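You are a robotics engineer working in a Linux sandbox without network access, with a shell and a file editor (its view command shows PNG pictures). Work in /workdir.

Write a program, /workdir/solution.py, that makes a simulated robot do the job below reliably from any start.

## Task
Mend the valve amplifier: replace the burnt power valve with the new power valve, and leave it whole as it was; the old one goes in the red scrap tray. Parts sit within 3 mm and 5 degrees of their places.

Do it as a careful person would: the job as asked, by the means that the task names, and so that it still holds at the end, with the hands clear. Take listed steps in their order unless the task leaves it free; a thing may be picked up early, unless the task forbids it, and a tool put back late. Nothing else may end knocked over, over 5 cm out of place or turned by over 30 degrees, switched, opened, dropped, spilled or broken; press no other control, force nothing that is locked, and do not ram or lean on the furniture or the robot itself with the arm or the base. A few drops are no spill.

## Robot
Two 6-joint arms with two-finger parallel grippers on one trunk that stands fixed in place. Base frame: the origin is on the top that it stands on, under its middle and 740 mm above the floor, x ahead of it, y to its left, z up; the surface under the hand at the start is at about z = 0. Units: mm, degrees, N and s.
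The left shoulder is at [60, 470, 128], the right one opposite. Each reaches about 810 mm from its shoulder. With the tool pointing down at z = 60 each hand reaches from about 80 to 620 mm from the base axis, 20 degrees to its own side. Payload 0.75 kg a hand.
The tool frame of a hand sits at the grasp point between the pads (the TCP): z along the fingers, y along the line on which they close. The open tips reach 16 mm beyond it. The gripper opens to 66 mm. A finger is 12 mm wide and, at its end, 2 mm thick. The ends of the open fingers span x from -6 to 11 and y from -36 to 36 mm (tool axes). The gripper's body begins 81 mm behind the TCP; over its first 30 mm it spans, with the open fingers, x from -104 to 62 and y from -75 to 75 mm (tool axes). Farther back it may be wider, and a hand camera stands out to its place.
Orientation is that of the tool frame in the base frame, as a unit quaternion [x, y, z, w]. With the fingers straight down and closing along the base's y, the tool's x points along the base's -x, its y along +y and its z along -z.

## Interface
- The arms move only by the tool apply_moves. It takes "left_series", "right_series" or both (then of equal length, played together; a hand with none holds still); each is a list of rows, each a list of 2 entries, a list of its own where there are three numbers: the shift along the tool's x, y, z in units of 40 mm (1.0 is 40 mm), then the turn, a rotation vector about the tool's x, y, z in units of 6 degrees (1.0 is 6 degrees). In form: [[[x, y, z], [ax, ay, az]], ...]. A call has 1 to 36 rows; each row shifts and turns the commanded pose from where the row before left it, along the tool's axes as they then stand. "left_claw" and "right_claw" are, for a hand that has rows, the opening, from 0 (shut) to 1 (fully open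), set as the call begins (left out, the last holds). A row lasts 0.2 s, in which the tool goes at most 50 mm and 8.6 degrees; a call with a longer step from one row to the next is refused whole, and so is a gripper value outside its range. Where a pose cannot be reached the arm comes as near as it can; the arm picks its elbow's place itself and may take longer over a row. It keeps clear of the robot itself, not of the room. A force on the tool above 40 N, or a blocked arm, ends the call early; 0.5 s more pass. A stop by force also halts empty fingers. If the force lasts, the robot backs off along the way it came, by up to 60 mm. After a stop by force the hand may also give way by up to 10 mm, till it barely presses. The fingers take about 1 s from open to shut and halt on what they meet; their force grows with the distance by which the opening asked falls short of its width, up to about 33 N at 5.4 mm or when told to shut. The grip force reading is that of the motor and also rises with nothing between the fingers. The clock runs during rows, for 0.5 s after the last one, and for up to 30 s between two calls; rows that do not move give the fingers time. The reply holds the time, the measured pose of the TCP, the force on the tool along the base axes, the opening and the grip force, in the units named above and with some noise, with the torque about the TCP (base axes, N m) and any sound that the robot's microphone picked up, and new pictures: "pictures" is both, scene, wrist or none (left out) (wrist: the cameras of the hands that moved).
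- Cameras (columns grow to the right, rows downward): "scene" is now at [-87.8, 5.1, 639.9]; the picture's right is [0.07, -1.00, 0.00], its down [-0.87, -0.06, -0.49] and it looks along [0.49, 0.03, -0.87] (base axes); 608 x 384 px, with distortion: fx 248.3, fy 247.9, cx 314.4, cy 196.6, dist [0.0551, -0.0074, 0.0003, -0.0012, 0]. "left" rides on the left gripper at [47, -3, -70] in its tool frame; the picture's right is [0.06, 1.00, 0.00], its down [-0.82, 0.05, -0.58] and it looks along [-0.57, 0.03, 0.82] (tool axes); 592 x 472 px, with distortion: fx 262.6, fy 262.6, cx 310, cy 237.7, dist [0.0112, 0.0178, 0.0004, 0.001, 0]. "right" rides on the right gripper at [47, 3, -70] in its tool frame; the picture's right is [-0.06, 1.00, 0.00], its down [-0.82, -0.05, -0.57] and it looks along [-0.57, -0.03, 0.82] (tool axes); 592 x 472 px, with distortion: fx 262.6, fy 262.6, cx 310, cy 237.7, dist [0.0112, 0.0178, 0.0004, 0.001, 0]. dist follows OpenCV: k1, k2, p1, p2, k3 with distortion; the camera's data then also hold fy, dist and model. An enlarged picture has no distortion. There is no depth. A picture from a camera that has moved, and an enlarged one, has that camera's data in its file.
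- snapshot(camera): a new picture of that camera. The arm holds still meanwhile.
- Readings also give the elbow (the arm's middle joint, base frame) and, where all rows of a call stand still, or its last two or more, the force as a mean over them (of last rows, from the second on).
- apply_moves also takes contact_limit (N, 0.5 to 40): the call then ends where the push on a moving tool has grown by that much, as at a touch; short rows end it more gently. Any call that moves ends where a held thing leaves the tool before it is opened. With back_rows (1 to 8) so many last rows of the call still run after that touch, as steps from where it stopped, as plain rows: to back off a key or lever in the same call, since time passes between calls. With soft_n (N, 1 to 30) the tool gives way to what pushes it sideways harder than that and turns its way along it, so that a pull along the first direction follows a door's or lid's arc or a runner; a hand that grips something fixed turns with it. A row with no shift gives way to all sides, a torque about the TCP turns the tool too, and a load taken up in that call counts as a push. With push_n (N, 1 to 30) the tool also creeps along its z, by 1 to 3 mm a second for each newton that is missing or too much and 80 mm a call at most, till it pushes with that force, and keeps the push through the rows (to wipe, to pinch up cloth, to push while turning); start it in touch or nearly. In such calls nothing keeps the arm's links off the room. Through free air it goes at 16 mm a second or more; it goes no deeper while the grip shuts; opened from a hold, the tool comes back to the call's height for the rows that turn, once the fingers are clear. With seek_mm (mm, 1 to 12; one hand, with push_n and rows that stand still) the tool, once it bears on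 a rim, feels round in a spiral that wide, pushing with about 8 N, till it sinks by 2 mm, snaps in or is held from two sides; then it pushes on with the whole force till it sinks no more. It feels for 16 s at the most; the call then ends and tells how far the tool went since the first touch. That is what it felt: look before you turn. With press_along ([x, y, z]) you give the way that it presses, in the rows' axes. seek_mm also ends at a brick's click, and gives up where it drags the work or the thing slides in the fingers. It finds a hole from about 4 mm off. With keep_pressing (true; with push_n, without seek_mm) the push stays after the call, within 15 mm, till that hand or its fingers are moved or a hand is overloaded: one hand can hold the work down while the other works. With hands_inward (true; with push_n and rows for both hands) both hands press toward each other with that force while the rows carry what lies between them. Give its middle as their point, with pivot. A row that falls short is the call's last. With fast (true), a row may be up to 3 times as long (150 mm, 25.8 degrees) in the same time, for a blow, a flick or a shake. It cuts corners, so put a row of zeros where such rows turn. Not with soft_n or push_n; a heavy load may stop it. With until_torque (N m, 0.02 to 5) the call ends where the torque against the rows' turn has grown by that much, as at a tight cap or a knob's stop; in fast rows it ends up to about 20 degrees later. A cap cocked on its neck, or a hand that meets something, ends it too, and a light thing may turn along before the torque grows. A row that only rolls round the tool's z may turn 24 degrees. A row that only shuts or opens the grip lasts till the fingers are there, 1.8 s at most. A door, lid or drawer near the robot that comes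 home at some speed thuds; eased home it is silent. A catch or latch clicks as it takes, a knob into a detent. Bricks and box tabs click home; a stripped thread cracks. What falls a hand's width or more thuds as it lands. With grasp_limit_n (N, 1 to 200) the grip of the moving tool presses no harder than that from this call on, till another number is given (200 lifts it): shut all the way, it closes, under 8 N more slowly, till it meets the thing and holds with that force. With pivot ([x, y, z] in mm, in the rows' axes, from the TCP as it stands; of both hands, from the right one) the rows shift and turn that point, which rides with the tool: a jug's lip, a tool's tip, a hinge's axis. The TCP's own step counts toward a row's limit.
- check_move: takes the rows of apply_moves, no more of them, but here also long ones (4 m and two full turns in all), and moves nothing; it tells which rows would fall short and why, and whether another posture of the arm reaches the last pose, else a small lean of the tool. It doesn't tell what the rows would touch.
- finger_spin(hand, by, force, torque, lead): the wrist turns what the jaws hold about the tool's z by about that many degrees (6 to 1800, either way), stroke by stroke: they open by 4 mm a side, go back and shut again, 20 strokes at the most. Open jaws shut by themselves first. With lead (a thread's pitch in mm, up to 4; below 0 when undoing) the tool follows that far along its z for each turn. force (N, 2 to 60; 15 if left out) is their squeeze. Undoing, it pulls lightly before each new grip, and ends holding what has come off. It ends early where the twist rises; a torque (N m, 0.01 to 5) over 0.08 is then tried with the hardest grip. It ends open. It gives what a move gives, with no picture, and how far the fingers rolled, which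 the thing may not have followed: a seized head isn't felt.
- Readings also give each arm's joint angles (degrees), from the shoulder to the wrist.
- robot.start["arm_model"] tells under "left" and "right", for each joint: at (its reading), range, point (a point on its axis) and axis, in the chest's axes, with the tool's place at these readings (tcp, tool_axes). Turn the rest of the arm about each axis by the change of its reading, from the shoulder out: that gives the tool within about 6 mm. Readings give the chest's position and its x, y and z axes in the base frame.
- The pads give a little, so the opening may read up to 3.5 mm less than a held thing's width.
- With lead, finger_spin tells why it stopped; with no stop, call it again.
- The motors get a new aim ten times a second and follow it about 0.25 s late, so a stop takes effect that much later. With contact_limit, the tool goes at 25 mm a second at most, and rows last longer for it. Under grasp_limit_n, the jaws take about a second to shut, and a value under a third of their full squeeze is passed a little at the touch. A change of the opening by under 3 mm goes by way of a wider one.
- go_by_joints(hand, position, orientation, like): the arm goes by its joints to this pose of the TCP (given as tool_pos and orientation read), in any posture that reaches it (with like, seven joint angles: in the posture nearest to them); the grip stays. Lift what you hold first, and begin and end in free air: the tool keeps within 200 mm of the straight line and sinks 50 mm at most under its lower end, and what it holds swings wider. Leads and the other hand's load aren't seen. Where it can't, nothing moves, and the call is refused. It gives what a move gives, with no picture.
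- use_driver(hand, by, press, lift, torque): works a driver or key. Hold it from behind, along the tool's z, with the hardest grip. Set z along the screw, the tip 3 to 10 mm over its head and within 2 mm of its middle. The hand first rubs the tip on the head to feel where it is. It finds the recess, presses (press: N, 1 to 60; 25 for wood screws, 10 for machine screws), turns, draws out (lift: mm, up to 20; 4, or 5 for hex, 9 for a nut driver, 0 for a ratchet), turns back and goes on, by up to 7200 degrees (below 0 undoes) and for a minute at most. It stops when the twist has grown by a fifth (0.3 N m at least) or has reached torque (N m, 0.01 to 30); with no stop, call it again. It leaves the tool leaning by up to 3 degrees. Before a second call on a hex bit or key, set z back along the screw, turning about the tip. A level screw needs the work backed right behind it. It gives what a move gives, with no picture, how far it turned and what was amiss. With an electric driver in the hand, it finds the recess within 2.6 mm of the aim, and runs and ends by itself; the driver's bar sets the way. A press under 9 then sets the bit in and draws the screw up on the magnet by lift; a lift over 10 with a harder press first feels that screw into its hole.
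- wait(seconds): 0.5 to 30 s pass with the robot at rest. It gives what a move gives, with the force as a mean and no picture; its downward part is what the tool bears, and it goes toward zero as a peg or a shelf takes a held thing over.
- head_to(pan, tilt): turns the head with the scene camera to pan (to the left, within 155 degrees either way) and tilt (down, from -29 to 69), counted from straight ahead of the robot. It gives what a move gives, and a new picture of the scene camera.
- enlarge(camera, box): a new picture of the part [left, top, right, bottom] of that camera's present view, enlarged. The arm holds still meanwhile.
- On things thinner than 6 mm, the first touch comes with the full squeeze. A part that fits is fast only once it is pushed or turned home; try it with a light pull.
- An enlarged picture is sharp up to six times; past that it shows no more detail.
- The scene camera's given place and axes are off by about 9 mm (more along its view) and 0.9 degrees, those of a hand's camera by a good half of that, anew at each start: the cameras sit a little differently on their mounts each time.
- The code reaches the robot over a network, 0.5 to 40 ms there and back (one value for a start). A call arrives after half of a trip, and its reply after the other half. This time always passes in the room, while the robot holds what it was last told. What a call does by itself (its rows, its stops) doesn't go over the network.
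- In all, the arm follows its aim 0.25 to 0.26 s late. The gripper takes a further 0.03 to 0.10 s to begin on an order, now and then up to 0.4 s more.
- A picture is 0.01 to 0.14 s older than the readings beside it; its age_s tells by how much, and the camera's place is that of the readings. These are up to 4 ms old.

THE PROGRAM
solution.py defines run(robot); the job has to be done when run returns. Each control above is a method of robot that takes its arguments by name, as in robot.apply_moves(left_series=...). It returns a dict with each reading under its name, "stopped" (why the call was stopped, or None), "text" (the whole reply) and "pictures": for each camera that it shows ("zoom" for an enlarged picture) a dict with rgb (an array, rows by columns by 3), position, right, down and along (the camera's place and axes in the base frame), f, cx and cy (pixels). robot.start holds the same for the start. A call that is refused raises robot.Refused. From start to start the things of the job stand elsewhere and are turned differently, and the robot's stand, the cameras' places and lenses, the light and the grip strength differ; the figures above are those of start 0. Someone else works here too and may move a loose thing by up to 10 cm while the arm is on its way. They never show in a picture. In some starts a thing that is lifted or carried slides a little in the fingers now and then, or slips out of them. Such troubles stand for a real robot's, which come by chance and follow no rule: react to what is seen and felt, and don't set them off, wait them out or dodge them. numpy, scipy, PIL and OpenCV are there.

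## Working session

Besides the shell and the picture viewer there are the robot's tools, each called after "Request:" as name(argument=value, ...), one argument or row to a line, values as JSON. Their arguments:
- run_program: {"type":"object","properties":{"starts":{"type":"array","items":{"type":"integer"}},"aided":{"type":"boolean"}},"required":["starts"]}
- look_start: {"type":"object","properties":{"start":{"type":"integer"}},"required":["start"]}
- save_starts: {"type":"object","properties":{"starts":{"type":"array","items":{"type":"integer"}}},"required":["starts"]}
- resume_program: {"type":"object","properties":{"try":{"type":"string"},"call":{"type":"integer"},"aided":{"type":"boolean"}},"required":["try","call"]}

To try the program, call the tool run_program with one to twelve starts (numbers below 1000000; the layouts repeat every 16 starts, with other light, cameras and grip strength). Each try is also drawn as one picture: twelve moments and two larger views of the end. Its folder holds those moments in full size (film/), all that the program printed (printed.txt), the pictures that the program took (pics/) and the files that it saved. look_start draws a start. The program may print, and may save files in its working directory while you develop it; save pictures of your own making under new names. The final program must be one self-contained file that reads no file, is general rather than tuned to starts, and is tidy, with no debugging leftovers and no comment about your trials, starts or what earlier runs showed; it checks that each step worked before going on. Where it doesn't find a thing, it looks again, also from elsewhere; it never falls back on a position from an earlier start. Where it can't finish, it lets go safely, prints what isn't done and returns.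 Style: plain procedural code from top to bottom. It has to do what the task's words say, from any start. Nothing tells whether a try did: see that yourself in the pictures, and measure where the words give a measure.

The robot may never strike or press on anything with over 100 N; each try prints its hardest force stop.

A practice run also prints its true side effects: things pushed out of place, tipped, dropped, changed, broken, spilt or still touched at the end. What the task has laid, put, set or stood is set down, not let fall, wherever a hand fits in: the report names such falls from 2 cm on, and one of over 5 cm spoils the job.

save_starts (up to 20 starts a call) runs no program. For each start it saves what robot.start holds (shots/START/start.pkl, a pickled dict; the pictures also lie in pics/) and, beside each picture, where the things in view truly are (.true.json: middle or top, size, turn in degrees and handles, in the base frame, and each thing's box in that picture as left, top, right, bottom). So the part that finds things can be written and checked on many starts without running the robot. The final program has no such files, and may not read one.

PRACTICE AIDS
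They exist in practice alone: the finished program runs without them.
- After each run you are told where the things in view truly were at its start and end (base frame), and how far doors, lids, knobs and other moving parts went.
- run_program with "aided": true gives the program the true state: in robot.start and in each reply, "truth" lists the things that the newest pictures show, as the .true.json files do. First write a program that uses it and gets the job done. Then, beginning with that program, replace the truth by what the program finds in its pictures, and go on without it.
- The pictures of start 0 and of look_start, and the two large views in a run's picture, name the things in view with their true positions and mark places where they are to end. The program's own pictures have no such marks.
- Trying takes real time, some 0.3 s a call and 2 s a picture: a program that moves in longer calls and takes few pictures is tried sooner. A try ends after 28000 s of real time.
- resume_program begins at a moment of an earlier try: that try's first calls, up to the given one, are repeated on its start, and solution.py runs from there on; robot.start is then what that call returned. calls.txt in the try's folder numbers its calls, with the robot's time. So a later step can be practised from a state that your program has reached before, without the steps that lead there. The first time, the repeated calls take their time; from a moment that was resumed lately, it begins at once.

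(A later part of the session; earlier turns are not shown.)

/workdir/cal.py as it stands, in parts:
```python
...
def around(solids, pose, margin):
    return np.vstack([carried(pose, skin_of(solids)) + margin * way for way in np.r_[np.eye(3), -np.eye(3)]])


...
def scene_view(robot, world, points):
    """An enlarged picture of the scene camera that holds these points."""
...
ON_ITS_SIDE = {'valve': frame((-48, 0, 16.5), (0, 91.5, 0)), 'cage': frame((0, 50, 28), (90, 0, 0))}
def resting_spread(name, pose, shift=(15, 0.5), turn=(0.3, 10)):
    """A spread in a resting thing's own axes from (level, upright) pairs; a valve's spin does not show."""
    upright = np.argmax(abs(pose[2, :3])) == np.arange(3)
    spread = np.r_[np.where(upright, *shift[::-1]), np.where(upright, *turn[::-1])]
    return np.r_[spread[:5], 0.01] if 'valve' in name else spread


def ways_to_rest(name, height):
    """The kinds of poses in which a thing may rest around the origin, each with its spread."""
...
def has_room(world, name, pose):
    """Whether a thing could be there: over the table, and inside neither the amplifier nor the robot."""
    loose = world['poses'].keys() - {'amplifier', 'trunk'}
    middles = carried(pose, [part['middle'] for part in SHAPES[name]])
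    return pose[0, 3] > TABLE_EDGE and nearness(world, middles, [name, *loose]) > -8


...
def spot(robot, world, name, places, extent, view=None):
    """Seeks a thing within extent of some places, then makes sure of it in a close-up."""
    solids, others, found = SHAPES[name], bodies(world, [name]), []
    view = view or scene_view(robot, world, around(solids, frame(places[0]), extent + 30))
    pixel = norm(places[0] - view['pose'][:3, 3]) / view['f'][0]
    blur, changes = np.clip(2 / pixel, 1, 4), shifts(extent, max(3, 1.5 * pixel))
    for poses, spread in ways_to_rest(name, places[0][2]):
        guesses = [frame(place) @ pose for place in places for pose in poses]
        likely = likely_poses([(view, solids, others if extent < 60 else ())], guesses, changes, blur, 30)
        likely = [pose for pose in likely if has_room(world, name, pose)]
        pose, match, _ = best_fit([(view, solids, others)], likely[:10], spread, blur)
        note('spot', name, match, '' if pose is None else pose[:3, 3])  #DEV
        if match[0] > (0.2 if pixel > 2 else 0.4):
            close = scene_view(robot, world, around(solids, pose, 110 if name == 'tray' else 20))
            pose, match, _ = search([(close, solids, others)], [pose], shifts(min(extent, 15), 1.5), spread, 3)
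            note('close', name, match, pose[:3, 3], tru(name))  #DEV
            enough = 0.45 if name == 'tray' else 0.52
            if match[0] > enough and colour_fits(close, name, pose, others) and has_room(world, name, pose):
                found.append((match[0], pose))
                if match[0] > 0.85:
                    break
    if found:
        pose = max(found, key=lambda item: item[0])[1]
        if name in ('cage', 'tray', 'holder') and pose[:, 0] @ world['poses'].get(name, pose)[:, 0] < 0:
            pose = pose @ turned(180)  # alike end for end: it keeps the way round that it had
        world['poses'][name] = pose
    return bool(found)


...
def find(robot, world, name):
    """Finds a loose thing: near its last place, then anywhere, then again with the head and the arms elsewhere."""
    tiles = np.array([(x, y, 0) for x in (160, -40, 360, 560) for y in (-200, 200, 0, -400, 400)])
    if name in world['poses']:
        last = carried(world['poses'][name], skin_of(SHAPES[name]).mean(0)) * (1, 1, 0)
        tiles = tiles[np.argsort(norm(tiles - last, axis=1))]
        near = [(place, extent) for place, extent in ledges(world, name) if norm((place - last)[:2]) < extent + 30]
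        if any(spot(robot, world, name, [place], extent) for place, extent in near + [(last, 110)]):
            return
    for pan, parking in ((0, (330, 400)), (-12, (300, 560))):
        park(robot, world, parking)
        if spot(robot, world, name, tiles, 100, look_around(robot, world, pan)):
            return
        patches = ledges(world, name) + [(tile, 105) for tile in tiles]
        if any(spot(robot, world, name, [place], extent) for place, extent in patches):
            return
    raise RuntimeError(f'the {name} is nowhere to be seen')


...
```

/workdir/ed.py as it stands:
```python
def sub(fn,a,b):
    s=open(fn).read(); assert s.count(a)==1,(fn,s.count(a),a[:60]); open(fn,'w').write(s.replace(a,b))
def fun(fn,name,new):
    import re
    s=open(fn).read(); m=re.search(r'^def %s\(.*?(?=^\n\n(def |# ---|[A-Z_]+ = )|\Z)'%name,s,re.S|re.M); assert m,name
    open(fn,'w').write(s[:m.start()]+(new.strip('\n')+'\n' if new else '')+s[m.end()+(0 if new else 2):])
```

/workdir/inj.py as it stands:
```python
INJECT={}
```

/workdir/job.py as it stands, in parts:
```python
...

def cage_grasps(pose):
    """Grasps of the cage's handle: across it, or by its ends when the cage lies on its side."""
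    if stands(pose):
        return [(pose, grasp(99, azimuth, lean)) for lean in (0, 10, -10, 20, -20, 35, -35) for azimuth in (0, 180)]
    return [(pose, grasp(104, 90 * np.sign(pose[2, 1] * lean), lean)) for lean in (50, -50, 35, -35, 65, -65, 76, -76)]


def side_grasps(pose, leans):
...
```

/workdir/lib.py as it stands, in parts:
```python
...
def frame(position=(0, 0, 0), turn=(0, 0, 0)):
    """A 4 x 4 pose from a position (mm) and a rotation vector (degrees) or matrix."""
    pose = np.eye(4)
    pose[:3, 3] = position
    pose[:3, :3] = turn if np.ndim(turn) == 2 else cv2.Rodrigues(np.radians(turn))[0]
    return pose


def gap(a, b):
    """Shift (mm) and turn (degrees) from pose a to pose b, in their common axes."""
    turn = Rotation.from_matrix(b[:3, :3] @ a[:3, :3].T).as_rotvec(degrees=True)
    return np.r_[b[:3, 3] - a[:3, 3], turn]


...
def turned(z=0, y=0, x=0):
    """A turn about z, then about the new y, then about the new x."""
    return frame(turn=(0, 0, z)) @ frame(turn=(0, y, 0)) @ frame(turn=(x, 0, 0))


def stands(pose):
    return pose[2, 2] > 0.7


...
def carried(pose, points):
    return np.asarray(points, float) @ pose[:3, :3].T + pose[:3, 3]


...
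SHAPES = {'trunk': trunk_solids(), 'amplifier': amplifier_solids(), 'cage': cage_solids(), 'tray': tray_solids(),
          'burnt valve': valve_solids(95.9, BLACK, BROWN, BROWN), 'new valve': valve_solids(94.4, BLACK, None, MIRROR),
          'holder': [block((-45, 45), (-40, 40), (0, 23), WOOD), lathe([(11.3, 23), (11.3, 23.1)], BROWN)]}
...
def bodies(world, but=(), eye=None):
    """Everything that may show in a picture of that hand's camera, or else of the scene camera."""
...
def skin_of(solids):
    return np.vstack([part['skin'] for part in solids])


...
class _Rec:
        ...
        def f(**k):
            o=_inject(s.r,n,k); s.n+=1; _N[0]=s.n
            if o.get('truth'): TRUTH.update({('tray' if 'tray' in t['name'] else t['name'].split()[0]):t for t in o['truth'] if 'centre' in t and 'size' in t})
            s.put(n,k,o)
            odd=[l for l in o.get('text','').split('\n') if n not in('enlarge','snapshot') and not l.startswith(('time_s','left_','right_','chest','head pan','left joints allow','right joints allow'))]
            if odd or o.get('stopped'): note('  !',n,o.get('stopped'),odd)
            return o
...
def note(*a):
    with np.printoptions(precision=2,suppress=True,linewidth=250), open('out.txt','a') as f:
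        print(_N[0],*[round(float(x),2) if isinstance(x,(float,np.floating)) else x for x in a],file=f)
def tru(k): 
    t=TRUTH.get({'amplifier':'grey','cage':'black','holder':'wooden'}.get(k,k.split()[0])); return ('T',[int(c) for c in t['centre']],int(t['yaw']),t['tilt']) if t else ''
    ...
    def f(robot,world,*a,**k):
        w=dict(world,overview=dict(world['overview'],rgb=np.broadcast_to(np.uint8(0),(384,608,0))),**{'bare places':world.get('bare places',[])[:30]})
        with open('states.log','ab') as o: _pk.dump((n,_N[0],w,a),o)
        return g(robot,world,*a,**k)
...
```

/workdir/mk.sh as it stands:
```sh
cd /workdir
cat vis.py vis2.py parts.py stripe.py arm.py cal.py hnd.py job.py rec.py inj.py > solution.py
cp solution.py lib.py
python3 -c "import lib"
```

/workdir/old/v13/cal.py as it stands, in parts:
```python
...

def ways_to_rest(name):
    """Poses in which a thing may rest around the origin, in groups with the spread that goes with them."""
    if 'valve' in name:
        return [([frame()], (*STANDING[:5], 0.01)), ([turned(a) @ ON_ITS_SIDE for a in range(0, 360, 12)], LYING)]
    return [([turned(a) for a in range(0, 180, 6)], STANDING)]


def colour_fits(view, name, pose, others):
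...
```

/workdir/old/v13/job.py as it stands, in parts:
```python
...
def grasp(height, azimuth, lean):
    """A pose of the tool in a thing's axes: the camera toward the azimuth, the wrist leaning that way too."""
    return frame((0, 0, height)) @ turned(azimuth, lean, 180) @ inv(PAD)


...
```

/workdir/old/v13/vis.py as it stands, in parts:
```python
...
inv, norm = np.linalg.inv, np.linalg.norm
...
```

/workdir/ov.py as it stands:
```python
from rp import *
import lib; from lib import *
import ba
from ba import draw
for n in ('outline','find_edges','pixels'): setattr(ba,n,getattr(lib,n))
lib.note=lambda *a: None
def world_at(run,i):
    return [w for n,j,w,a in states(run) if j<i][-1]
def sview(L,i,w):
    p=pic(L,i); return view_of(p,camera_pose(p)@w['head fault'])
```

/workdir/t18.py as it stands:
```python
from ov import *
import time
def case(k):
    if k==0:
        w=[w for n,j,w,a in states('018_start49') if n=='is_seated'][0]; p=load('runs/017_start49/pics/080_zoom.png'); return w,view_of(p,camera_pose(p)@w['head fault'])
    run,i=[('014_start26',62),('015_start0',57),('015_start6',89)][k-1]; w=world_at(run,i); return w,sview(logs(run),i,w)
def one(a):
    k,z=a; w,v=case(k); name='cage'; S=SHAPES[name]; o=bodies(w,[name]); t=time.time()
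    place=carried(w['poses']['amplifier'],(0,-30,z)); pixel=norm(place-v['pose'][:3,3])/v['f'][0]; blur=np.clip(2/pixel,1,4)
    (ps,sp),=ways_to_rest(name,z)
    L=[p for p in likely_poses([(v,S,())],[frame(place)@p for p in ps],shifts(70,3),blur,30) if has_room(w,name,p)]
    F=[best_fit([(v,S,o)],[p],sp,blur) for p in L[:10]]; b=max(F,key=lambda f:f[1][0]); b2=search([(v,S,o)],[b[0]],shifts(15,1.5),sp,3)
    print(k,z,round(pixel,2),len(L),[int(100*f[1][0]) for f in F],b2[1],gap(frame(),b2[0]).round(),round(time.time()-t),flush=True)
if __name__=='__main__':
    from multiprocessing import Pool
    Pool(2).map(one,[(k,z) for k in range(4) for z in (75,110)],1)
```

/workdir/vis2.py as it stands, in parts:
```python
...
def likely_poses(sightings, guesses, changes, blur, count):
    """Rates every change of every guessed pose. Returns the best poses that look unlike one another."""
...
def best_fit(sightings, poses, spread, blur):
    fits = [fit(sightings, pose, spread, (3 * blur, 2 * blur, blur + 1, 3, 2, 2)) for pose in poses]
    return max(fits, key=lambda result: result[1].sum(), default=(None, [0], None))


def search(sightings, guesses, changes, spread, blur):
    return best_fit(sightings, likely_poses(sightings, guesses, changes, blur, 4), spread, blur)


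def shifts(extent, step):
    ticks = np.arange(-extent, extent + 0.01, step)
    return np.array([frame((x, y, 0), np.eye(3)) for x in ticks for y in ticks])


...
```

```bash
cd /workdir && python3 - <<'E'
s=open('t18.py').read()
a=s.index("    (ps,sp),="); b=s.index("if __name__")
s=s[:a]+'''    (ps,sp),=ways_to_rest(name,z); blur*=1.6
    L=[p for p in likely_poses([(v,S,())],[frame(place)@p for p in ps],shifts(70,5),blur,30) if has_room(w,name,p)]
    F=[best_fit([(v,S,o)],[p],sp,blur) for p in L[:10]]; b=max(F,key=lambda f:f[1][0]); M=[]; t1=time.time()
    for _ in range(3):
        gs=[b[0]@frame(d[:3],d[3:]) for d in 0.7*np.r_[np.eye(7,6),-np.eye(6)]*sp]
        b=search([(v,S,o)],gs,shifts(32,2),sp,3); M.append(int(100*b[1][0]))
    print(k,z,len(L),[int(100*f[1][0]) for f in F],M,round(t1-t),round(time.time()-t1),flush=True)
'''+s[b:].replace("(75,110)","(70,95,120)")
open('t18.py','w').write(s)
E
export OMP_NUM_THREADS=1 OPENBLAS_NUM_THREADS=1; timeout 560 python3 t18.py
```

```text
0 70 22 [98, 54, 35, 31, 21, 57, 48, 33, 33, 52] [99, 98, 98] 27 2
0 95 27 [98, 72, 54, 32, 28, 72, 36, 55, 34, 34] [98, 98, 98] 28 2
0 120 30 [98, 98, 40, 37, 28, 41, 27, 39, 36, 66] [98, 98, 98] 24 2
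1 70 21 [44, 36, 40, 41, 39, 44, 38, 52, 44, 41] [49, 53, 52] 28 2
1 95 23 [40, 46, 36, 19, 30, 42, 16, 42, 37, 42] [39, 45, 42] 29 3
1 120 30 [25, 26, 19, 36, 21, 43, 33, 28, 27, 45] [57, 99, 99] 29 3
2 70 13 [48, 58, 43, 21, 34, 24, 51, 33, 30, 38] [69, 94, 94] 26 3
2 95 25 [44, 51, 49, 27, 43, 54, 14, 67, 40, 47] [82, 96, 96] 27 2
2 120 30 [41, 35, 41, 41, 37, 49, 32, 60, 31, 31] [60, 61, 60] 28 3
3 70 8 [63, 61, 68, 35, 63, 37, 47, 42] [73, 74, 74] 27 3
3 95 26 [68, 62, 23, 96, 27, 69, 41, 57, 37, 50] [96, 96, 96] 31 3
3 120 30 [29, 49, 30, 26, 30, 18, 30, 27, 28, 16] [46, 50, 63] 29 2
```

```bash
cd /workdir && sed -i 's/likely_poses(\[(v,S,())\]/likely_poses([(v,S[1:2],()),(v,S,())]/' t18.py && export OMP_NUM_THREADS=1 OPENBLAS_NUM_THREADS=1; timeout 560 python3 t18.py
```

```text
0 70 25 [98, 57, 56, 45, 33, 41, 71, 33, 39, 36] [99, 98, 98] 32 2
0 95 27 [98, 55, 42, 28, 38, 52, 33, 38, 50, 39] [98, 98, 98] 33 2
0 120 30 [98, 52, 37, 11, 31, 49, 25, 39, 36, 25] [98, 98, 98] 36 3
1 70 20 [63, 34, 37, 46, 33, 98, 40, 22, 42, 37] [99, 99, 99] 39 3
1 95 27 [40, 53, 37, 98, 36, 46, 29, 30, 45, 38] [99, 99, 99] 40 3
1 120 30 [26, 33, 24, 30, 33, 31, 18, 32, 31, 40] [48, 49, 45] 41 3
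2 70 9 [26, 21, 22, 21, 25, 20, 32, 20, 31] [28, 27, 27] 33 3
2 95 20 [50, 60, 18, 35, 19, 26, 22, 33, 33, 27] [61, 62, 58] 33 3
2 120 30 [49, 66, 96, 46, 55, 27, 26, 22, 96, 34] [96, 96, 96] 37 3
3 70 7 [25, 35, 27, 23, 20, 25, 20] [53, 61, 62] 35 3
3 95 23 [68, 54, 31, 75, 58, 31, 26, 28, 56, 25] [67, 75, 76] 33 3
3 120 29 [57, 68, 27, 49, 41, 15, 24, 76, 28, 53] [63, 68, 76] 33 3
```

```bash
cd /workdir && python3 - <<'E'
s=open('t18.py').read().replace("(v,S[1:2],()),","")
a=s.index("    for _ in range(3):"); b=s.index("if __name__")
s=s[:a]+'''    mid=frame(skin_of(S).mean(0))
    for seed in range(5):
        ds=np.random.default_rng(seed).normal(size=(60,6))*(12,12,12,12,4,3)
        gs=[b[0]@mid@frame(d[:3],d[3:])@inv(mid) for d in ds]
        b=best_fit([(v,S,o)],[b[0]]+likely_poses([(v,S,o)],gs,shifts(32,2),3,5),sp,3); M.append(int(100*b[1][0]))
        if b[1][0]>.85: break
    print(k,z,int(100*max(f[1][0] for f in F)),M,round(t1-t),round(time.time()-t1),flush=True)
'''+s[b:]
open('t18.py','w').write(s)
E
export OMP_NUM_THREADS=1 OPENBLAS_NUM_THREADS=1; timeout 560 python3 t18.py
```

```text
0 70 98 [98] 23 2
0 95 98 [98] 24 2
0 120 98 [98] 23 3
1 70 52 [54, 99] 26 5
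1 95 46 [45, 44, 99] 26 6
1 120 45 [62, 99] 25 5
2 70 58 [69, 94] 23 5
2 95 67 [96] 25 3
3 70 68 [68, 70, 96] 31 10
2 120 60 [67, 68, 68, 68, 68] 33 17
3 95 96 [96] 33 3
3 120 49 [48, 42, 47, 54, 55] 32 12
```

```bash
cd /workdir && python3 - <<'E'
from ed import *
fun('cal.py','ways_to_rest','''
def ways_to_rest(name):
    """Poses in which a thing may rest around the origin: those standing, then those lying."""
    turns = [0] if 'valve' in name else range(0, 360 if name == 'amplifier' else 180, 6)
    lying = [[turned(a) @ pose for a in range(0, 360, 9)] for kind, pose in ON_ITS_SIDE.items() if kind in name]
    return [[turned(a) for a in turns], *lying]
''')
sub('cal.py',"""    for poses, spread in ways_to_rest(name, places[0][2]):
        guesses = [frame(place) @ pose for place in places for pose in poses]
""","""    for poses in ways_to_rest(name):
        guesses, spread = [frame(place) @ pose for place in places for pose in poses], resting_spread(name, poses[0])
""")
sub('cal.py',"enough = 0.45 if name == 'tray' else 0.52","enough = {'tray': 0.45, 'cage': 0.7}.get(name, 0.52)")
fun('cal.py','ledges','''
def spot_askew_cage(robot, world):
    """Seeks the cage at any slant on top of the amplifier. Its bars look alike, so a poor fit is shaken and redone."""
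    solids, others, middle = SHAPES['cage'], bodies(world, ['cage']), frame((0, 0, 50))
    turns = list(itertools.product(range(0, 180, 10), (-15, 0, 15), range(-108, 109, 12)))
    for height in (120, 145, 170):
        place = frame(carried(world['poses']['amplifier'], (0, -30, height)))
        view = scene_view(robot, world, around(solids, place @ inv(middle), 100))
        guesses = [place @ turned(*turn) @ inv(middle) for turn in turns]
        poses = likely_poses([(view, solids, ())], guesses, shifts(70, 5), 3, 30)
        poses = sorted(poses, key=lambda pose: not has_room(world, 'cage', pose))[:10]
        for shakes in np.random.default_rng(height).normal(0, (12, 12, 12, 12, 4, 3), (6, 60, 6)):
            pose, match, _ = best_fit([(view, solids, others)], poses, (30, 30, 30, 10, 10, 10), 3)
            note('askew', height, match, gap(frame(), pose), tru('cage'))  #DEV
            if match[0] > 0.82:
                world['poses']['cage'] = pose
                return True
            guesses = [pose @ middle @ frame(shake[:3], shake[3:]) @ inv(middle) for shake in shakes]
            poses = [pose] + likely_poses([(view, solids, others)], guesses, shifts(32, 2), 3, 5)
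    return False


def ledges(world, name):
    """The patches above the table (middle and extent) on which a valve may have come to rest."""
    patches = [('holder', (0, 0, 9), 3), ('tray', (0, 0, 4), 55), ('amplifier', (0, -45, 58), 3),
               ('amplifier', (-75, -20, 62), 80), ('amplifier', (75, -20, 62), 80), ('holder', (0, 0, 23), 35)]
    return [(carried(world['poses'][under], middle), extent)
            for under, middle, extent in patches if 'valve' in name and under in world['poses']]
''')
sub('cal.py',"""    for pan, parking in""","""    if name == 'cage' and spot_askew_cage(robot, world):
        return
    for pan, parking in""")
fun('job.py','cage_grasps','''
def cage_grasps(pose):
    """Grasps of the cage's handle: across it, or by its ends, which also serves when the cage lies on its side."""
    across = [grasp(99, azimuth, lean) for lean in (0, 10, -10, 20, -20, 35, -35) for azimuth in (0, 180)]
    ends = [grasp(104, np.copysign(90, pose[2, 1] * lean), lean) for lean in (50, -50, 35, -35, 65, -65, 76, -76)]
    return [(pose, tool) for tool in (across + ends if stands(pose) else ends)]
''')
open('inj.py','w').write("""INJECT={0:[('drop','cage',1,3,.15),('skip',)],
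 1:[('drop','cage',1,3,.25),('skip',)],
 3:[('drop','burnt valve',1,3,.2),('stop',)],
 2:[('drop','new valve',1,3,1.)],
 13:[('drop','cage',1,3,.2),('skip',)]}
""")
E
sh mk.sh
```

```text
(no output)
```

Request:
run_program(
  starts=[0,49,3,2,45],
  aided=true,
)

```text
start 0: the program ran to its end; ended at 323 s after 119 calls; force stops 0; side effects: none; picture: runs/019_start0/film.png
truly, at the start (base frame, mm): grey valve amplifier middle [237.0, 24.0, 67.0], turned -70.0 degrees; red driver valve middle [174.0, 65.0, 90.0], turned -70.0 degrees; new power valve middle [211.0, -300.0, 46.0], turned 166.0 degrees; brown rectifier valve middle [216.0, -47.0, 94.0], turned -70.0 degrees; black valve cage middle [195.0, 9.0, 118.0], turned -70.0 degrees; burnt power valve middle [195.0, 9.0, 98.0], turned -70.0 degrees; red scrap tray top [210.0, 296.0, 4.0], turned -90.0 degrees; wooden valve holder middle [178.0, -212.0, 12.0], turned -97.0 degrees; red scrap tray middle [210.0, 296.0, 15.0], turned -90.0 degrees
truly, at the end (base frame, mm): grey valve amplifier middle [237.0, 24.0, 67.0], turned -70.0 degrees; red driver valve middle [174.0, 65.0, 90.0], turned -70.0 degrees; new power valve middle [211.0, -300.0, 46.0], turned 166.0 degrees; brown rectifier valve middle [216.0, -47.0, 94.0], turned -70.0 degrees; black valve cage middle [195.0, 9.0, 118.0], turned 110.0 degrees; burnt power valve middle [195.0, 9.0, 98.0], turned -70.0 degrees; red scrap tray top [210.0, 296.0, 4.0], turned -90.0 degrees; red t-shirt middle [512.0, -373.0, 44.0], its own corners (two of the hem, then the upper outer ends) [[418.0, -380.0, 3.0], [522.0, -354.0, 2.0], [431.0, -501.0, 12.0], [443.0, -313.0, 1.0]], the middle of its top edge [622.0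, -405.0, 5.0], 12% lying open; red scrap tray middle [210.0, 296.0, 15.0], turned -90.0 degrees; blue polishing cloth middle [472.0, 488.0, 1.0], its own corners [[344.0, 619.0, 2.0], [340.0, 370.0, 1.0], [592.0, 362.0, 1.0], [596.0, 612.0, 1.0]], 100% lying open; wooden valve holder middle [178.0, -212.0, 12.0], turned -97.0 degrees
Trouble while trying to take the cage off: the cage slipped out of the fingers

start 49: the program ran to its end; ended at 419 s after 146 calls; force stops 0; side effects: none; picture: runs/019_start49/film.png
truly, at the start (base frame, mm): grey valve amplifier middle [237.0, -30.0, 67.0], turned -71.0 degrees; red driver valve middle [175.0, 12.0, 90.0], turned -71.0 degrees; new power valve middle [49.0, -248.0, 46.0], turned -151.0 degrees; brown rectifier valve middle [214.0, -102.0, 94.0], turned -71.0 degrees; black valve cage middle [194.0, -45.0, 118.0], turned -71.0 degrees; burnt power valve middle [194.0, -45.0, 98.0], turned -71.0 degrees; red scrap tray top [129.0, 244.0, 4.0], turned -100.0 degrees; wooden valve holder middle [169.0, -290.0, 12.0], turned -62.0 degrees; blue polishing cloth middle [472.0, 438.0, 1.0], its own corners [[344.0, 569.0, 2.0], [339.0, 320.0, 1.0], [592.0, 312.0, 1.0], [596.0, 562.0, 1.0]], 100% lying open; red t-shirt middle [512.0, -423.0, 44.0], its own corners (two of the hem, then the upper outer ends) [[418.0, -430.0, 3.0], [522.0, -404.0, 2.0], [431.0, -551.0, 12.0], [443.0, -363.0, 1.0]], the middle of its top edge [622.0, -455.0, 5.0], 12% lying open; red scrap tray middle [129.0, 244.0, 15.0], turned -100.0 degrees
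truly, at the end (base frame, mm): grey valve amplifier middle [237.0, -30.0, 67.0], turned -71.0 degrees; red driver valve middle [175.0, 12.0, 90.0], turned -71.0 degrees; new power valve middle [49.0, -248.0, 46.0], turned -151.0 degrees; brown rectifier valve middle [214.0, -102.0, 94.0], turned -71.0 degrees; black valve cage middle [194.0, -45.0, 118.0], turned 109.0 degrees; burnt power valve middle [194.0, -45.0, 98.0], turned -71.0 degrees; red scrap tray top [129.0, 244.0, 4.0], turned -100.0 degrees; red t-shirt middle [512.0, -423.0, 43.0], its own corners (two of the hem, then the upper outer ends) [[418.0, -430.0, 3.0], [522.0, -404.0, 2.0], [431.0, -552.0, 12.0], [443.0, -363.0, 1.0]], the middle of its top edge [622.0, -455.0, 5.0], 12% lying open; blue polishing cloth middle [472.0, 438.0, 1.0], its own corners [[344.0, 569.0, 2.0], [339.0, 320.0, 1.0], [592.0, 312.0, 1.0], [596.0, 562.0, 1.0]], 100% lying open; wooden valve holder middle [169.0, -290.0, 12.0], turned -62.0 degrees; red scrap tray middle [129.0, 244.0, 15.0], turned -100.0 degrees
Trouble while trying to take the cage off: the cage slipped out of the fingers
Trouble while trying to take the cage off: the cage slipped out of the fingers

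start 3: the program ran to its end; ended at 290 s after 136 calls; force stops 0; side effects: va burnt was dropped, not set down; picture: runs/019_start3/film.png
truly, at the start (base frame, mm): grey valve amplifier middle [207.0, -16.0, 67.0], turned -81.0 degrees; red driver valve middle [153.0, 37.0, 90.0], turned -81.0 degrees; new power valve middle [257.0, -341.0, 46.0], turned -107.0 degrees; brown rectifier valve middle [171.0, -82.0, 94.0], turned -81.0 degrees; black valve cage middle [162.0, -23.0, 118.0], turned -81.0 degrees; burnt power valve middle [162.0, -23.0, 98.0], turned -81.0 degrees; red scrap tray top [166.0, 254.0, 4.0], turned -111.0 degrees; wooden valve holder middle [153.0, -258.0, 12.0], turned -90.0 degrees; red scrap tray middle [166.0, 254.0, 15.0], turned -111.0 degrees; red t-shirt middle [512.0, -423.0, 44.0], its own corners (two of the hem, then the upper outer ends) [[418.0, -430.0, 3.0], [522.0, -404.0, 2.0], [431.0, -551.0, 12.0], [443.0, -363.0, 1.0]], the middle of its top edge [622.0, -455.0, 5.0], 12% lying open; blue polishing cloth middle [472.0, 438.0, 1.0], its own corners [[344.0, 569.0, 2.0], [339.0, 320.0, 1.0], [592.0, 312.0, 1.0], [596.0, 562.0, 1.0]], 100% lying open
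truly, at the end (base frame, mm): grey valve amplifier middle [207.0, -16.0, 67.0], turned -81.0 degrees; red driver valve middle [153.0, 37.0, 90.0], turned -81.0 degrees; new power valve middle [257.0, -341.0, 46.0], turned -107.0 degrees; brown rectifier valve middle [171.0, -82.0, 94.0], turned -81.0 degrees; black valve cage middle [400.0, 218.0, 56.0], turned -21.0 degrees; burnt power valve middle [243.0, 15.0, 78.0], turned 128.0 degrees; red scrap tray top [166.0, 254.0, 4.0], turned -111.0 degrees; red t-shirt middle [512.0, -423.0, 44.0], its own corners (two of the hem, then the upper outer ends) [[418.0, -430.0, 3.0], [522.0, -404.0, 2.0], [431.0, -551.0, 12.0], [443.0, -363.0, 1.0]], the middle of its top edge [622.0, -455.0, 5.0], 12% lying open; blue polishing cloth middle [472.0, 438.0, 1.0], its own corners [[344.0, 569.0, 2.0], [339.0, 320.0, 1.0], [592.0, 312.0, 1.0], [596.0, 562.0, 1.0]], 100% lying open; red scrap tray middle [166.0, 254.0, 15.0], turned -111.0 degrees; wooden valve holder middle [153.0, -258.0, 12.0], turned -90.0 degrees
Trouble while trying to put the burnt valve in the tray: the burnt valve slipped out of the fingers
Trouble while trying to put the burnt valve in the tray: no hand can reach the burnt valve
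Trouble while trying to put the burnt valve in the tray: no hand can reach the burnt valve
Trouble while trying to put the burnt valve in the tray: no hand can reach the burnt valve
Trouble while trying to put the burnt valve in the tray: no hand can reach the burnt valve
Not done: put the burnt valve in the tray

start 2: the program ran to its end; ended at 404 s after 183 calls; force stops 0; side effects: none; picture: runs/019_start2/film.png
truly, at the start (base frame, mm): grey valve amplifier middle [238.0, -41.0, 67.0], turned -90.0 degrees; red driver valve middle [193.0, 19.0, 90.0], turned -90.0 degrees; new power valve middle [107.0, 38.0, 46.0], turned 133.0 degrees; brown rectifier valve middle [193.0, -101.0, 94.0], turned -90.0 degrees; black valve cage middle [193.0, -41.0, 118.0], turned -90.0 degrees; burnt power valve middle [193.0, -41.0, 98.0], turned -90.0 degrees; red scrap tray top [70.0, 229.0, 4.0], turned -59.0 degrees; red scrap tray middle [70.0, 229.0, 15.0], turned -59.0 degrees; wooden valve holder middle [123.0, -308.0, 12.0], turned -121.0 degrees; blue polishing cloth middle [472.0, 388.0, 1.0], its own corners [[344.0, 519.0, 2.0], [339.0, 270.0, 1.0], [592.0, 262.0, 1.0], [596.0, 512.0, 1.0]], 100% lying open
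truly, at the end (base frame, mm): grey valve amplifier middle [238.0, -41.0, 67.0], turned -90.0 degrees; red driver valve middle [193.0, 19.0, 90.0], turned -90.0 degrees; new power valve middle [193.0, -41.0, 98.0], turned -91.0 degrees; brown rectifier valve middle [193.0, -101.0, 94.0], turned -90.0 degrees; black valve cage middle [193.0, -41.0, 118.0], turned -90.0 degrees; burnt power valve middle [74.0, 235.0, 19.0], turned -115.0 degrees; red scrap tray top [70.0, 229.0, 4.0], turned -59.0 degrees; red t-shirt middle [512.0, -473.0, 44.0], its own corners (two of the hem, then the upper outer ends) [[418.0, -480.0, 3.0], [522.0, -454.0, 2.0], [431.0, -601.0, 12.0], [443.0, -413.0, 1.0]], the middle of its top edge [622.0, -505.0, 5.0], 12% lying open; blue polishing cloth middle [472.0, 388.0, 1.0], its own corners [[344.0, 519.0, 2.0], [339.0, 270.0, 1.0], [592.0, 262.0, 1.0], [596.0, 512.0, 1.0]], 100% lying open; wooden valve holder middle [123.0, -308.0, 12.0], turned -121.0 degrees; red scrap tray middle [70.0, 229.0, 15.0], turned -59.0 degrees
Trouble while trying to plug in the new valve: the new valve slipped out of the fingers

start 45: the program ran to its end; ended at 373 s after 136 calls; force stops 0; side effects: none; picture: runs/019_start45/film.png
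truly, at the start (base frame, mm): grey valve amplifier middle [273.0, -19.0, 67.0], turned -112.0 degrees; red driver valve middle [255.0, 54.0, 90.0], turned -112.0 degrees; new power valve middle [33.0, -83.0, 46.0], turned -165.0 degrees; brown rectifier valve middle [209.0, -57.0, 94.0], turned -112.0 degrees; black valve cage middle [232.0, -2.0, 118.0], turned -112.0 degrees; burnt power valve middle [232.0, -2.0, 98.0], turned -112.0 degrees; red scrap tray top [167.0, 257.0, 4.0], turned -90.0 degrees; red scrap tray middle [167.0, 257.0, 15.0], turned -90.0 degrees; red t-shirt middle [512.0, -422.0, 44.0], its own corners (two of the hem, then the upper outer ends) [[418.0, -430.0, 3.0], [522.0, -404.0, 2.0], [431.0, -551.0, 12.0], [443.0, -363.0, 1.0]], the middle of its top edge [622.0, -454.0, 5.0], 12% lying open; wooden valve holder middle [159.0, -289.0, 12.0], turned -81.0 degrees
truly, at the end (base frame, mm): grey valve amplifier middle [273.0, -19.0, 67.0], turned -112.0 degrees; red driver valve middle [255.0, 54.0, 90.0], turned -112.0 degrees; new power valve middle [33.0, -83.0, 46.0], turned -165.0 degrees; brown rectifier valve middle [209.0, -57.0, 94.0], turned -112.0 degrees; black valve cage middle [232.0, -2.0, 118.0], turned 68.0 degrees; burnt power valve middle [232.0, -2.0, 98.0], turned -112.0 degrees; red scrap tray top [167.0, 257.0, 4.0], turned -90.0 degrees; red t-shirt middle [512.0, -422.0, 44.0], its own corners (two of the hem, then the upper outer ends) [[418.0, -430.0, 3.0], [522.0, -404.0, 2.0], [431.0, -551.0, 12.0], [443.0, -363.0, 1.0]], the middle of its top edge [622.0, -454.0, 5.0], 12% lying open; blue polishing cloth middle [472.0, 438.0, 1.0], its own corners [[344.0, 569.0, 2.0], [339.0, 320.0, 1.0], [592.0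, 313.0, 1.0], [596.0, 562.0, 1.0]], 100% lying open; red scrap tray middle [167.0, 257.0, 15.0], turned -90.0 degrees; wooden valve holder middle [159.0, -289.0, 12.0], turned -81.0 degrees
Trouble while trying to take the cage off: the cage slipped out of the fingers
Trouble while trying to put the cage back: the cage slipped out of the fingers
```

```bash
cd /workdir; ls; cat fin.sh mk.sh; wc -l head.py vis.py vis2.py parts.py stripe.py arm.py cal.py hnd.py job.py; grep -n "def spot" -A45 *.py | grep -v "^lib.py\|^final\|^solution" | head -150
```

```text
arm.py
ba.py
base.py
cal.py
dv.py
e1.py
e2.py
e3.py
e4.py
e4s.py
e5.py
e6.py
e7.py
ed.py
fin.sh
final.py
final_v1.py
head.py
hnd.py
inj.py
job.py
kin.py
lg.sh
lib.py
m1.pkl
m1.py
m2.py
m3.py
m4.py
m5.py
m6.py
m7.py
m8.py
mk.sh
mont.py
old
ov.py
parts.py
pics
rec.py
rp.py
runs
shots
sm.py
solution.py
start0
states.log
stripe.py
t1.py
t10.py
t11.py
t12.py
t13.py
t14.py
t15.py
t16.py
t17.py
t18.py
t2.py
t3.py
t4.py
t5.py
t6.py
t7.py
t8.py
t9.py
v
vis.py
vis2.py
cd /workdir
cat head.py vis.py vis2.py parts.py stripe.py arm.py cal.py hnd.py job.py | grep -v '#DEV$' > solution.py
cp solution.py final.py
python3 -c "import final"
cd /workdir
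cat vis.py vis2.py parts.py stripe.py arm.py cal.py hnd.py job.py rec.py inj.py > solution.py
cp solution.py lib.py
python3 -c "import lib"
    7 head.py
  213 vis.py
   91 vis2.py
   74 parts.py
   36 stripe.py
  242 arm.py
  201 cal.py
  211 hnd.py
  310 job.py
 1385 total
cal.py:101:def spot(robot, world, name, places, extent, view=None):
cal.py-102-    """Seeks a thing within extent of some places, then makes sure of it in a close-up."""
cal.py-103-    solids, others, found = SHAPES[name], bodies(world, [name]), []
cal.py-104-    view = view or scene_view(robot, world, around(solids, frame(places[0]), extent + 30))
cal.py-105-    pixel = norm(places[0] - view['pose'][:3, 3]) / view['f'][0]
cal.py-106-    blur, changes = np.clip(2 / pixel, 1, 4), shifts(extent, max(3, 1.5 * pixel))
cal.py-107-    for poses in ways_to_rest(name):
cal.py-108-        guesses, spread = [frame(place) @ pose for place in places for pose in poses], resting_spread(name, poses[0])
cal.py-109-        likely = likely_poses([(view, solids, others if extent < 60 else ())], guesses, changes, blur, 30)
cal.py-110-        likely = [pose for pose in likely if has_room(world, name, pose)]
cal.py-111-        pose, match, _ = best_fit([(view, solids, others)], likely[:10], spread, blur)
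cal.py-112-        note('spot', name, match, '' if pose is None else pose[:3, 3])  #DEV
cal.py-113-        if match[0] > (0.2 if pixel > 2 else 0.4):
cal.py-114-            close = scene_view(robot, world, around(solids, pose, 110 if name == 'tray' else 20))
cal.py-115-            pose, match, _ = search([(close, solids, others)], [pose], shifts(min(extent, 15), 1.5), spread, 3)
cal.py-116-            note('close', name, match, pose[:3, 3], tru(name))  #DEV
cal.py-117-            enough = {'tray': 0.45, 'cage': 0.7}.get(name, 0.52)
cal.py-118-            if match[0] > enough and colour_fits(close, name, pose, others) and has_room(world, name, pose):
cal.py-119-                found.append((match[0], pose))
cal.py-120-                if match[0] > 0.85:
cal.py-121-                    break
cal.py-122-    if found:
cal.py-123-        pose = max(found, key=lambda item: item[0])[1]
cal.py-124-        if name in ('cage', 'tray', 'holder') and pose[:, 0] @ world['poses'].get(name, pose)[:, 0] < 0:
cal.py-125-            pose = pose @ turned(180)  # alike end for end: it keeps the way round that it had
cal.py-126-        world['poses'][name] = pose
cal.py-127-    return bool(found)
cal.py-128-
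cal.py-129-
cal.py:130:def spot_askew_cage(robot, world):
cal.py-131-    """Seeks the cage at any slant on top of the amplifier. Its bars look alike, so a poor fit is shaken and redone."""
cal.py-132-    solids, others, middle = SHAPES['cage'], bodies(world, ['cage']), frame((0, 0, 50))
cal.py-133-    turns = list(itertools.product(range(0, 180, 10), (-15, 0, 15), range(-108, 109, 12)))
cal.py-134-    for height in (120, 145, 170):
cal.py-135-        place = frame(carried(world['poses']['amplifier'], (0, -30, height)))
cal.py-136-        view = scene_view(robot, world, around(solids, place @ inv(middle), 100))
cal.py-137-        guesses = [place @ turned(*turn) @ inv(middle) for turn in turns]
cal.py-138-        poses = likely_poses([(view, solids, ())], guesses, shifts(70, 5), 3, 30)
cal.py-139-        poses = sorted(poses, key=lambda pose: not has_room(world, 'cage', pose))[:10]
cal.py-140-        for shakes in np.random.default_rng(height).normal(0, (12, 12, 12, 12, 4, 3), (6, 60, 6)):
cal.py-141-            pose, match, _ = best_fit([(view, solids, others)], poses, (30, 30, 30, 10, 10, 10), 3)
cal.py-142-            note('askew', height, match, gap(frame(), pose), tru('cage'))  #DEV
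cal.py-143-            if match[0] > 0.82:
cal.py-144-                world['poses']['cage'] = pose
cal.py-145-                return True
cal.py-146-            guesses = [pose @ middle @ frame(shake[:3], shake[3:]) @ inv(middle) for shake in shakes]
cal.py-147-            poses = [pose] + likely_poses([(view, solids, others)], guesses, shifts(32, 2), 3, 5)
cal.py-148-    return False
cal.py-149-
cal.py-150-
cal.py-151-def ledges(world, name):
cal.py-152-    """The patches above the table (middle and extent) on which a valve may have come to rest."""
cal.py-153-    patches = [('holder', (0, 0, 9), 3), ('tray', (0, 0, 4), 55), ('amplifier', (0, -45, 58), 3),
cal.py-154-               ('amplifier', (-75, -20, 62), 80), ('amplifier', (75, -20, 62), 80), ('holder', (0, 0, 23), 35)]
cal.py-155-    return [(carried(world['poses'][under], middle), extent)
cal.py-156-            for under, middle, extent in patches if 'valve' in name and under in world['poses']]
cal.py-157-
cal.py-158-
cal.py-159-def find(robot, world, name):
cal.py-160-    """Finds a loose thing: near its last place, then anywhere, then again with the head and the arms elsewhere."""
cal.py-161-    tiles = np.array([(x, y, 0) for x in (160, -40, 360, 560) for y in (-200, 200, 0, -400, 400)])
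cal.py-162-    if name in world['poses']:
cal.py-163-        last = carried(world['poses'][name], skin_of(SHAPES[name]).mean(0)) * (1, 1, 0)
cal.py-164-        tiles = tiles[np.argsort(norm(tiles - last, axis=1))]
cal.py-165-        near = [(place, extent) for place, extent in ledges(world, name) if norm((place - last)[:2]) < extent + 30]
cal.py-166-        if any(spot(robot, world, name, [place], extent) for place, extent in near + [(last, 110)]):
cal.py-167-            return
cal.py-168-    if name == 'cage' and spot_askew_cage(robot, world):
cal.py-169-        return
cal.py-170-    for pan, parking in ((0, (330, 400)), (-12, (300, 560))):
cal.py-171-        park(robot, world, parking)
cal.py-172-        if spot(robot, world, name, tiles, 100, look_around(robot, world, pan)):
cal.py-173-            return
cal.py-174-        patches = ledges(world, name) + [(tile, 105) for tile in tiles]
cal.py-175-        if any(spot(robot, world, name, [place], extent) for place, extent in patches):
--
--
--
--
```

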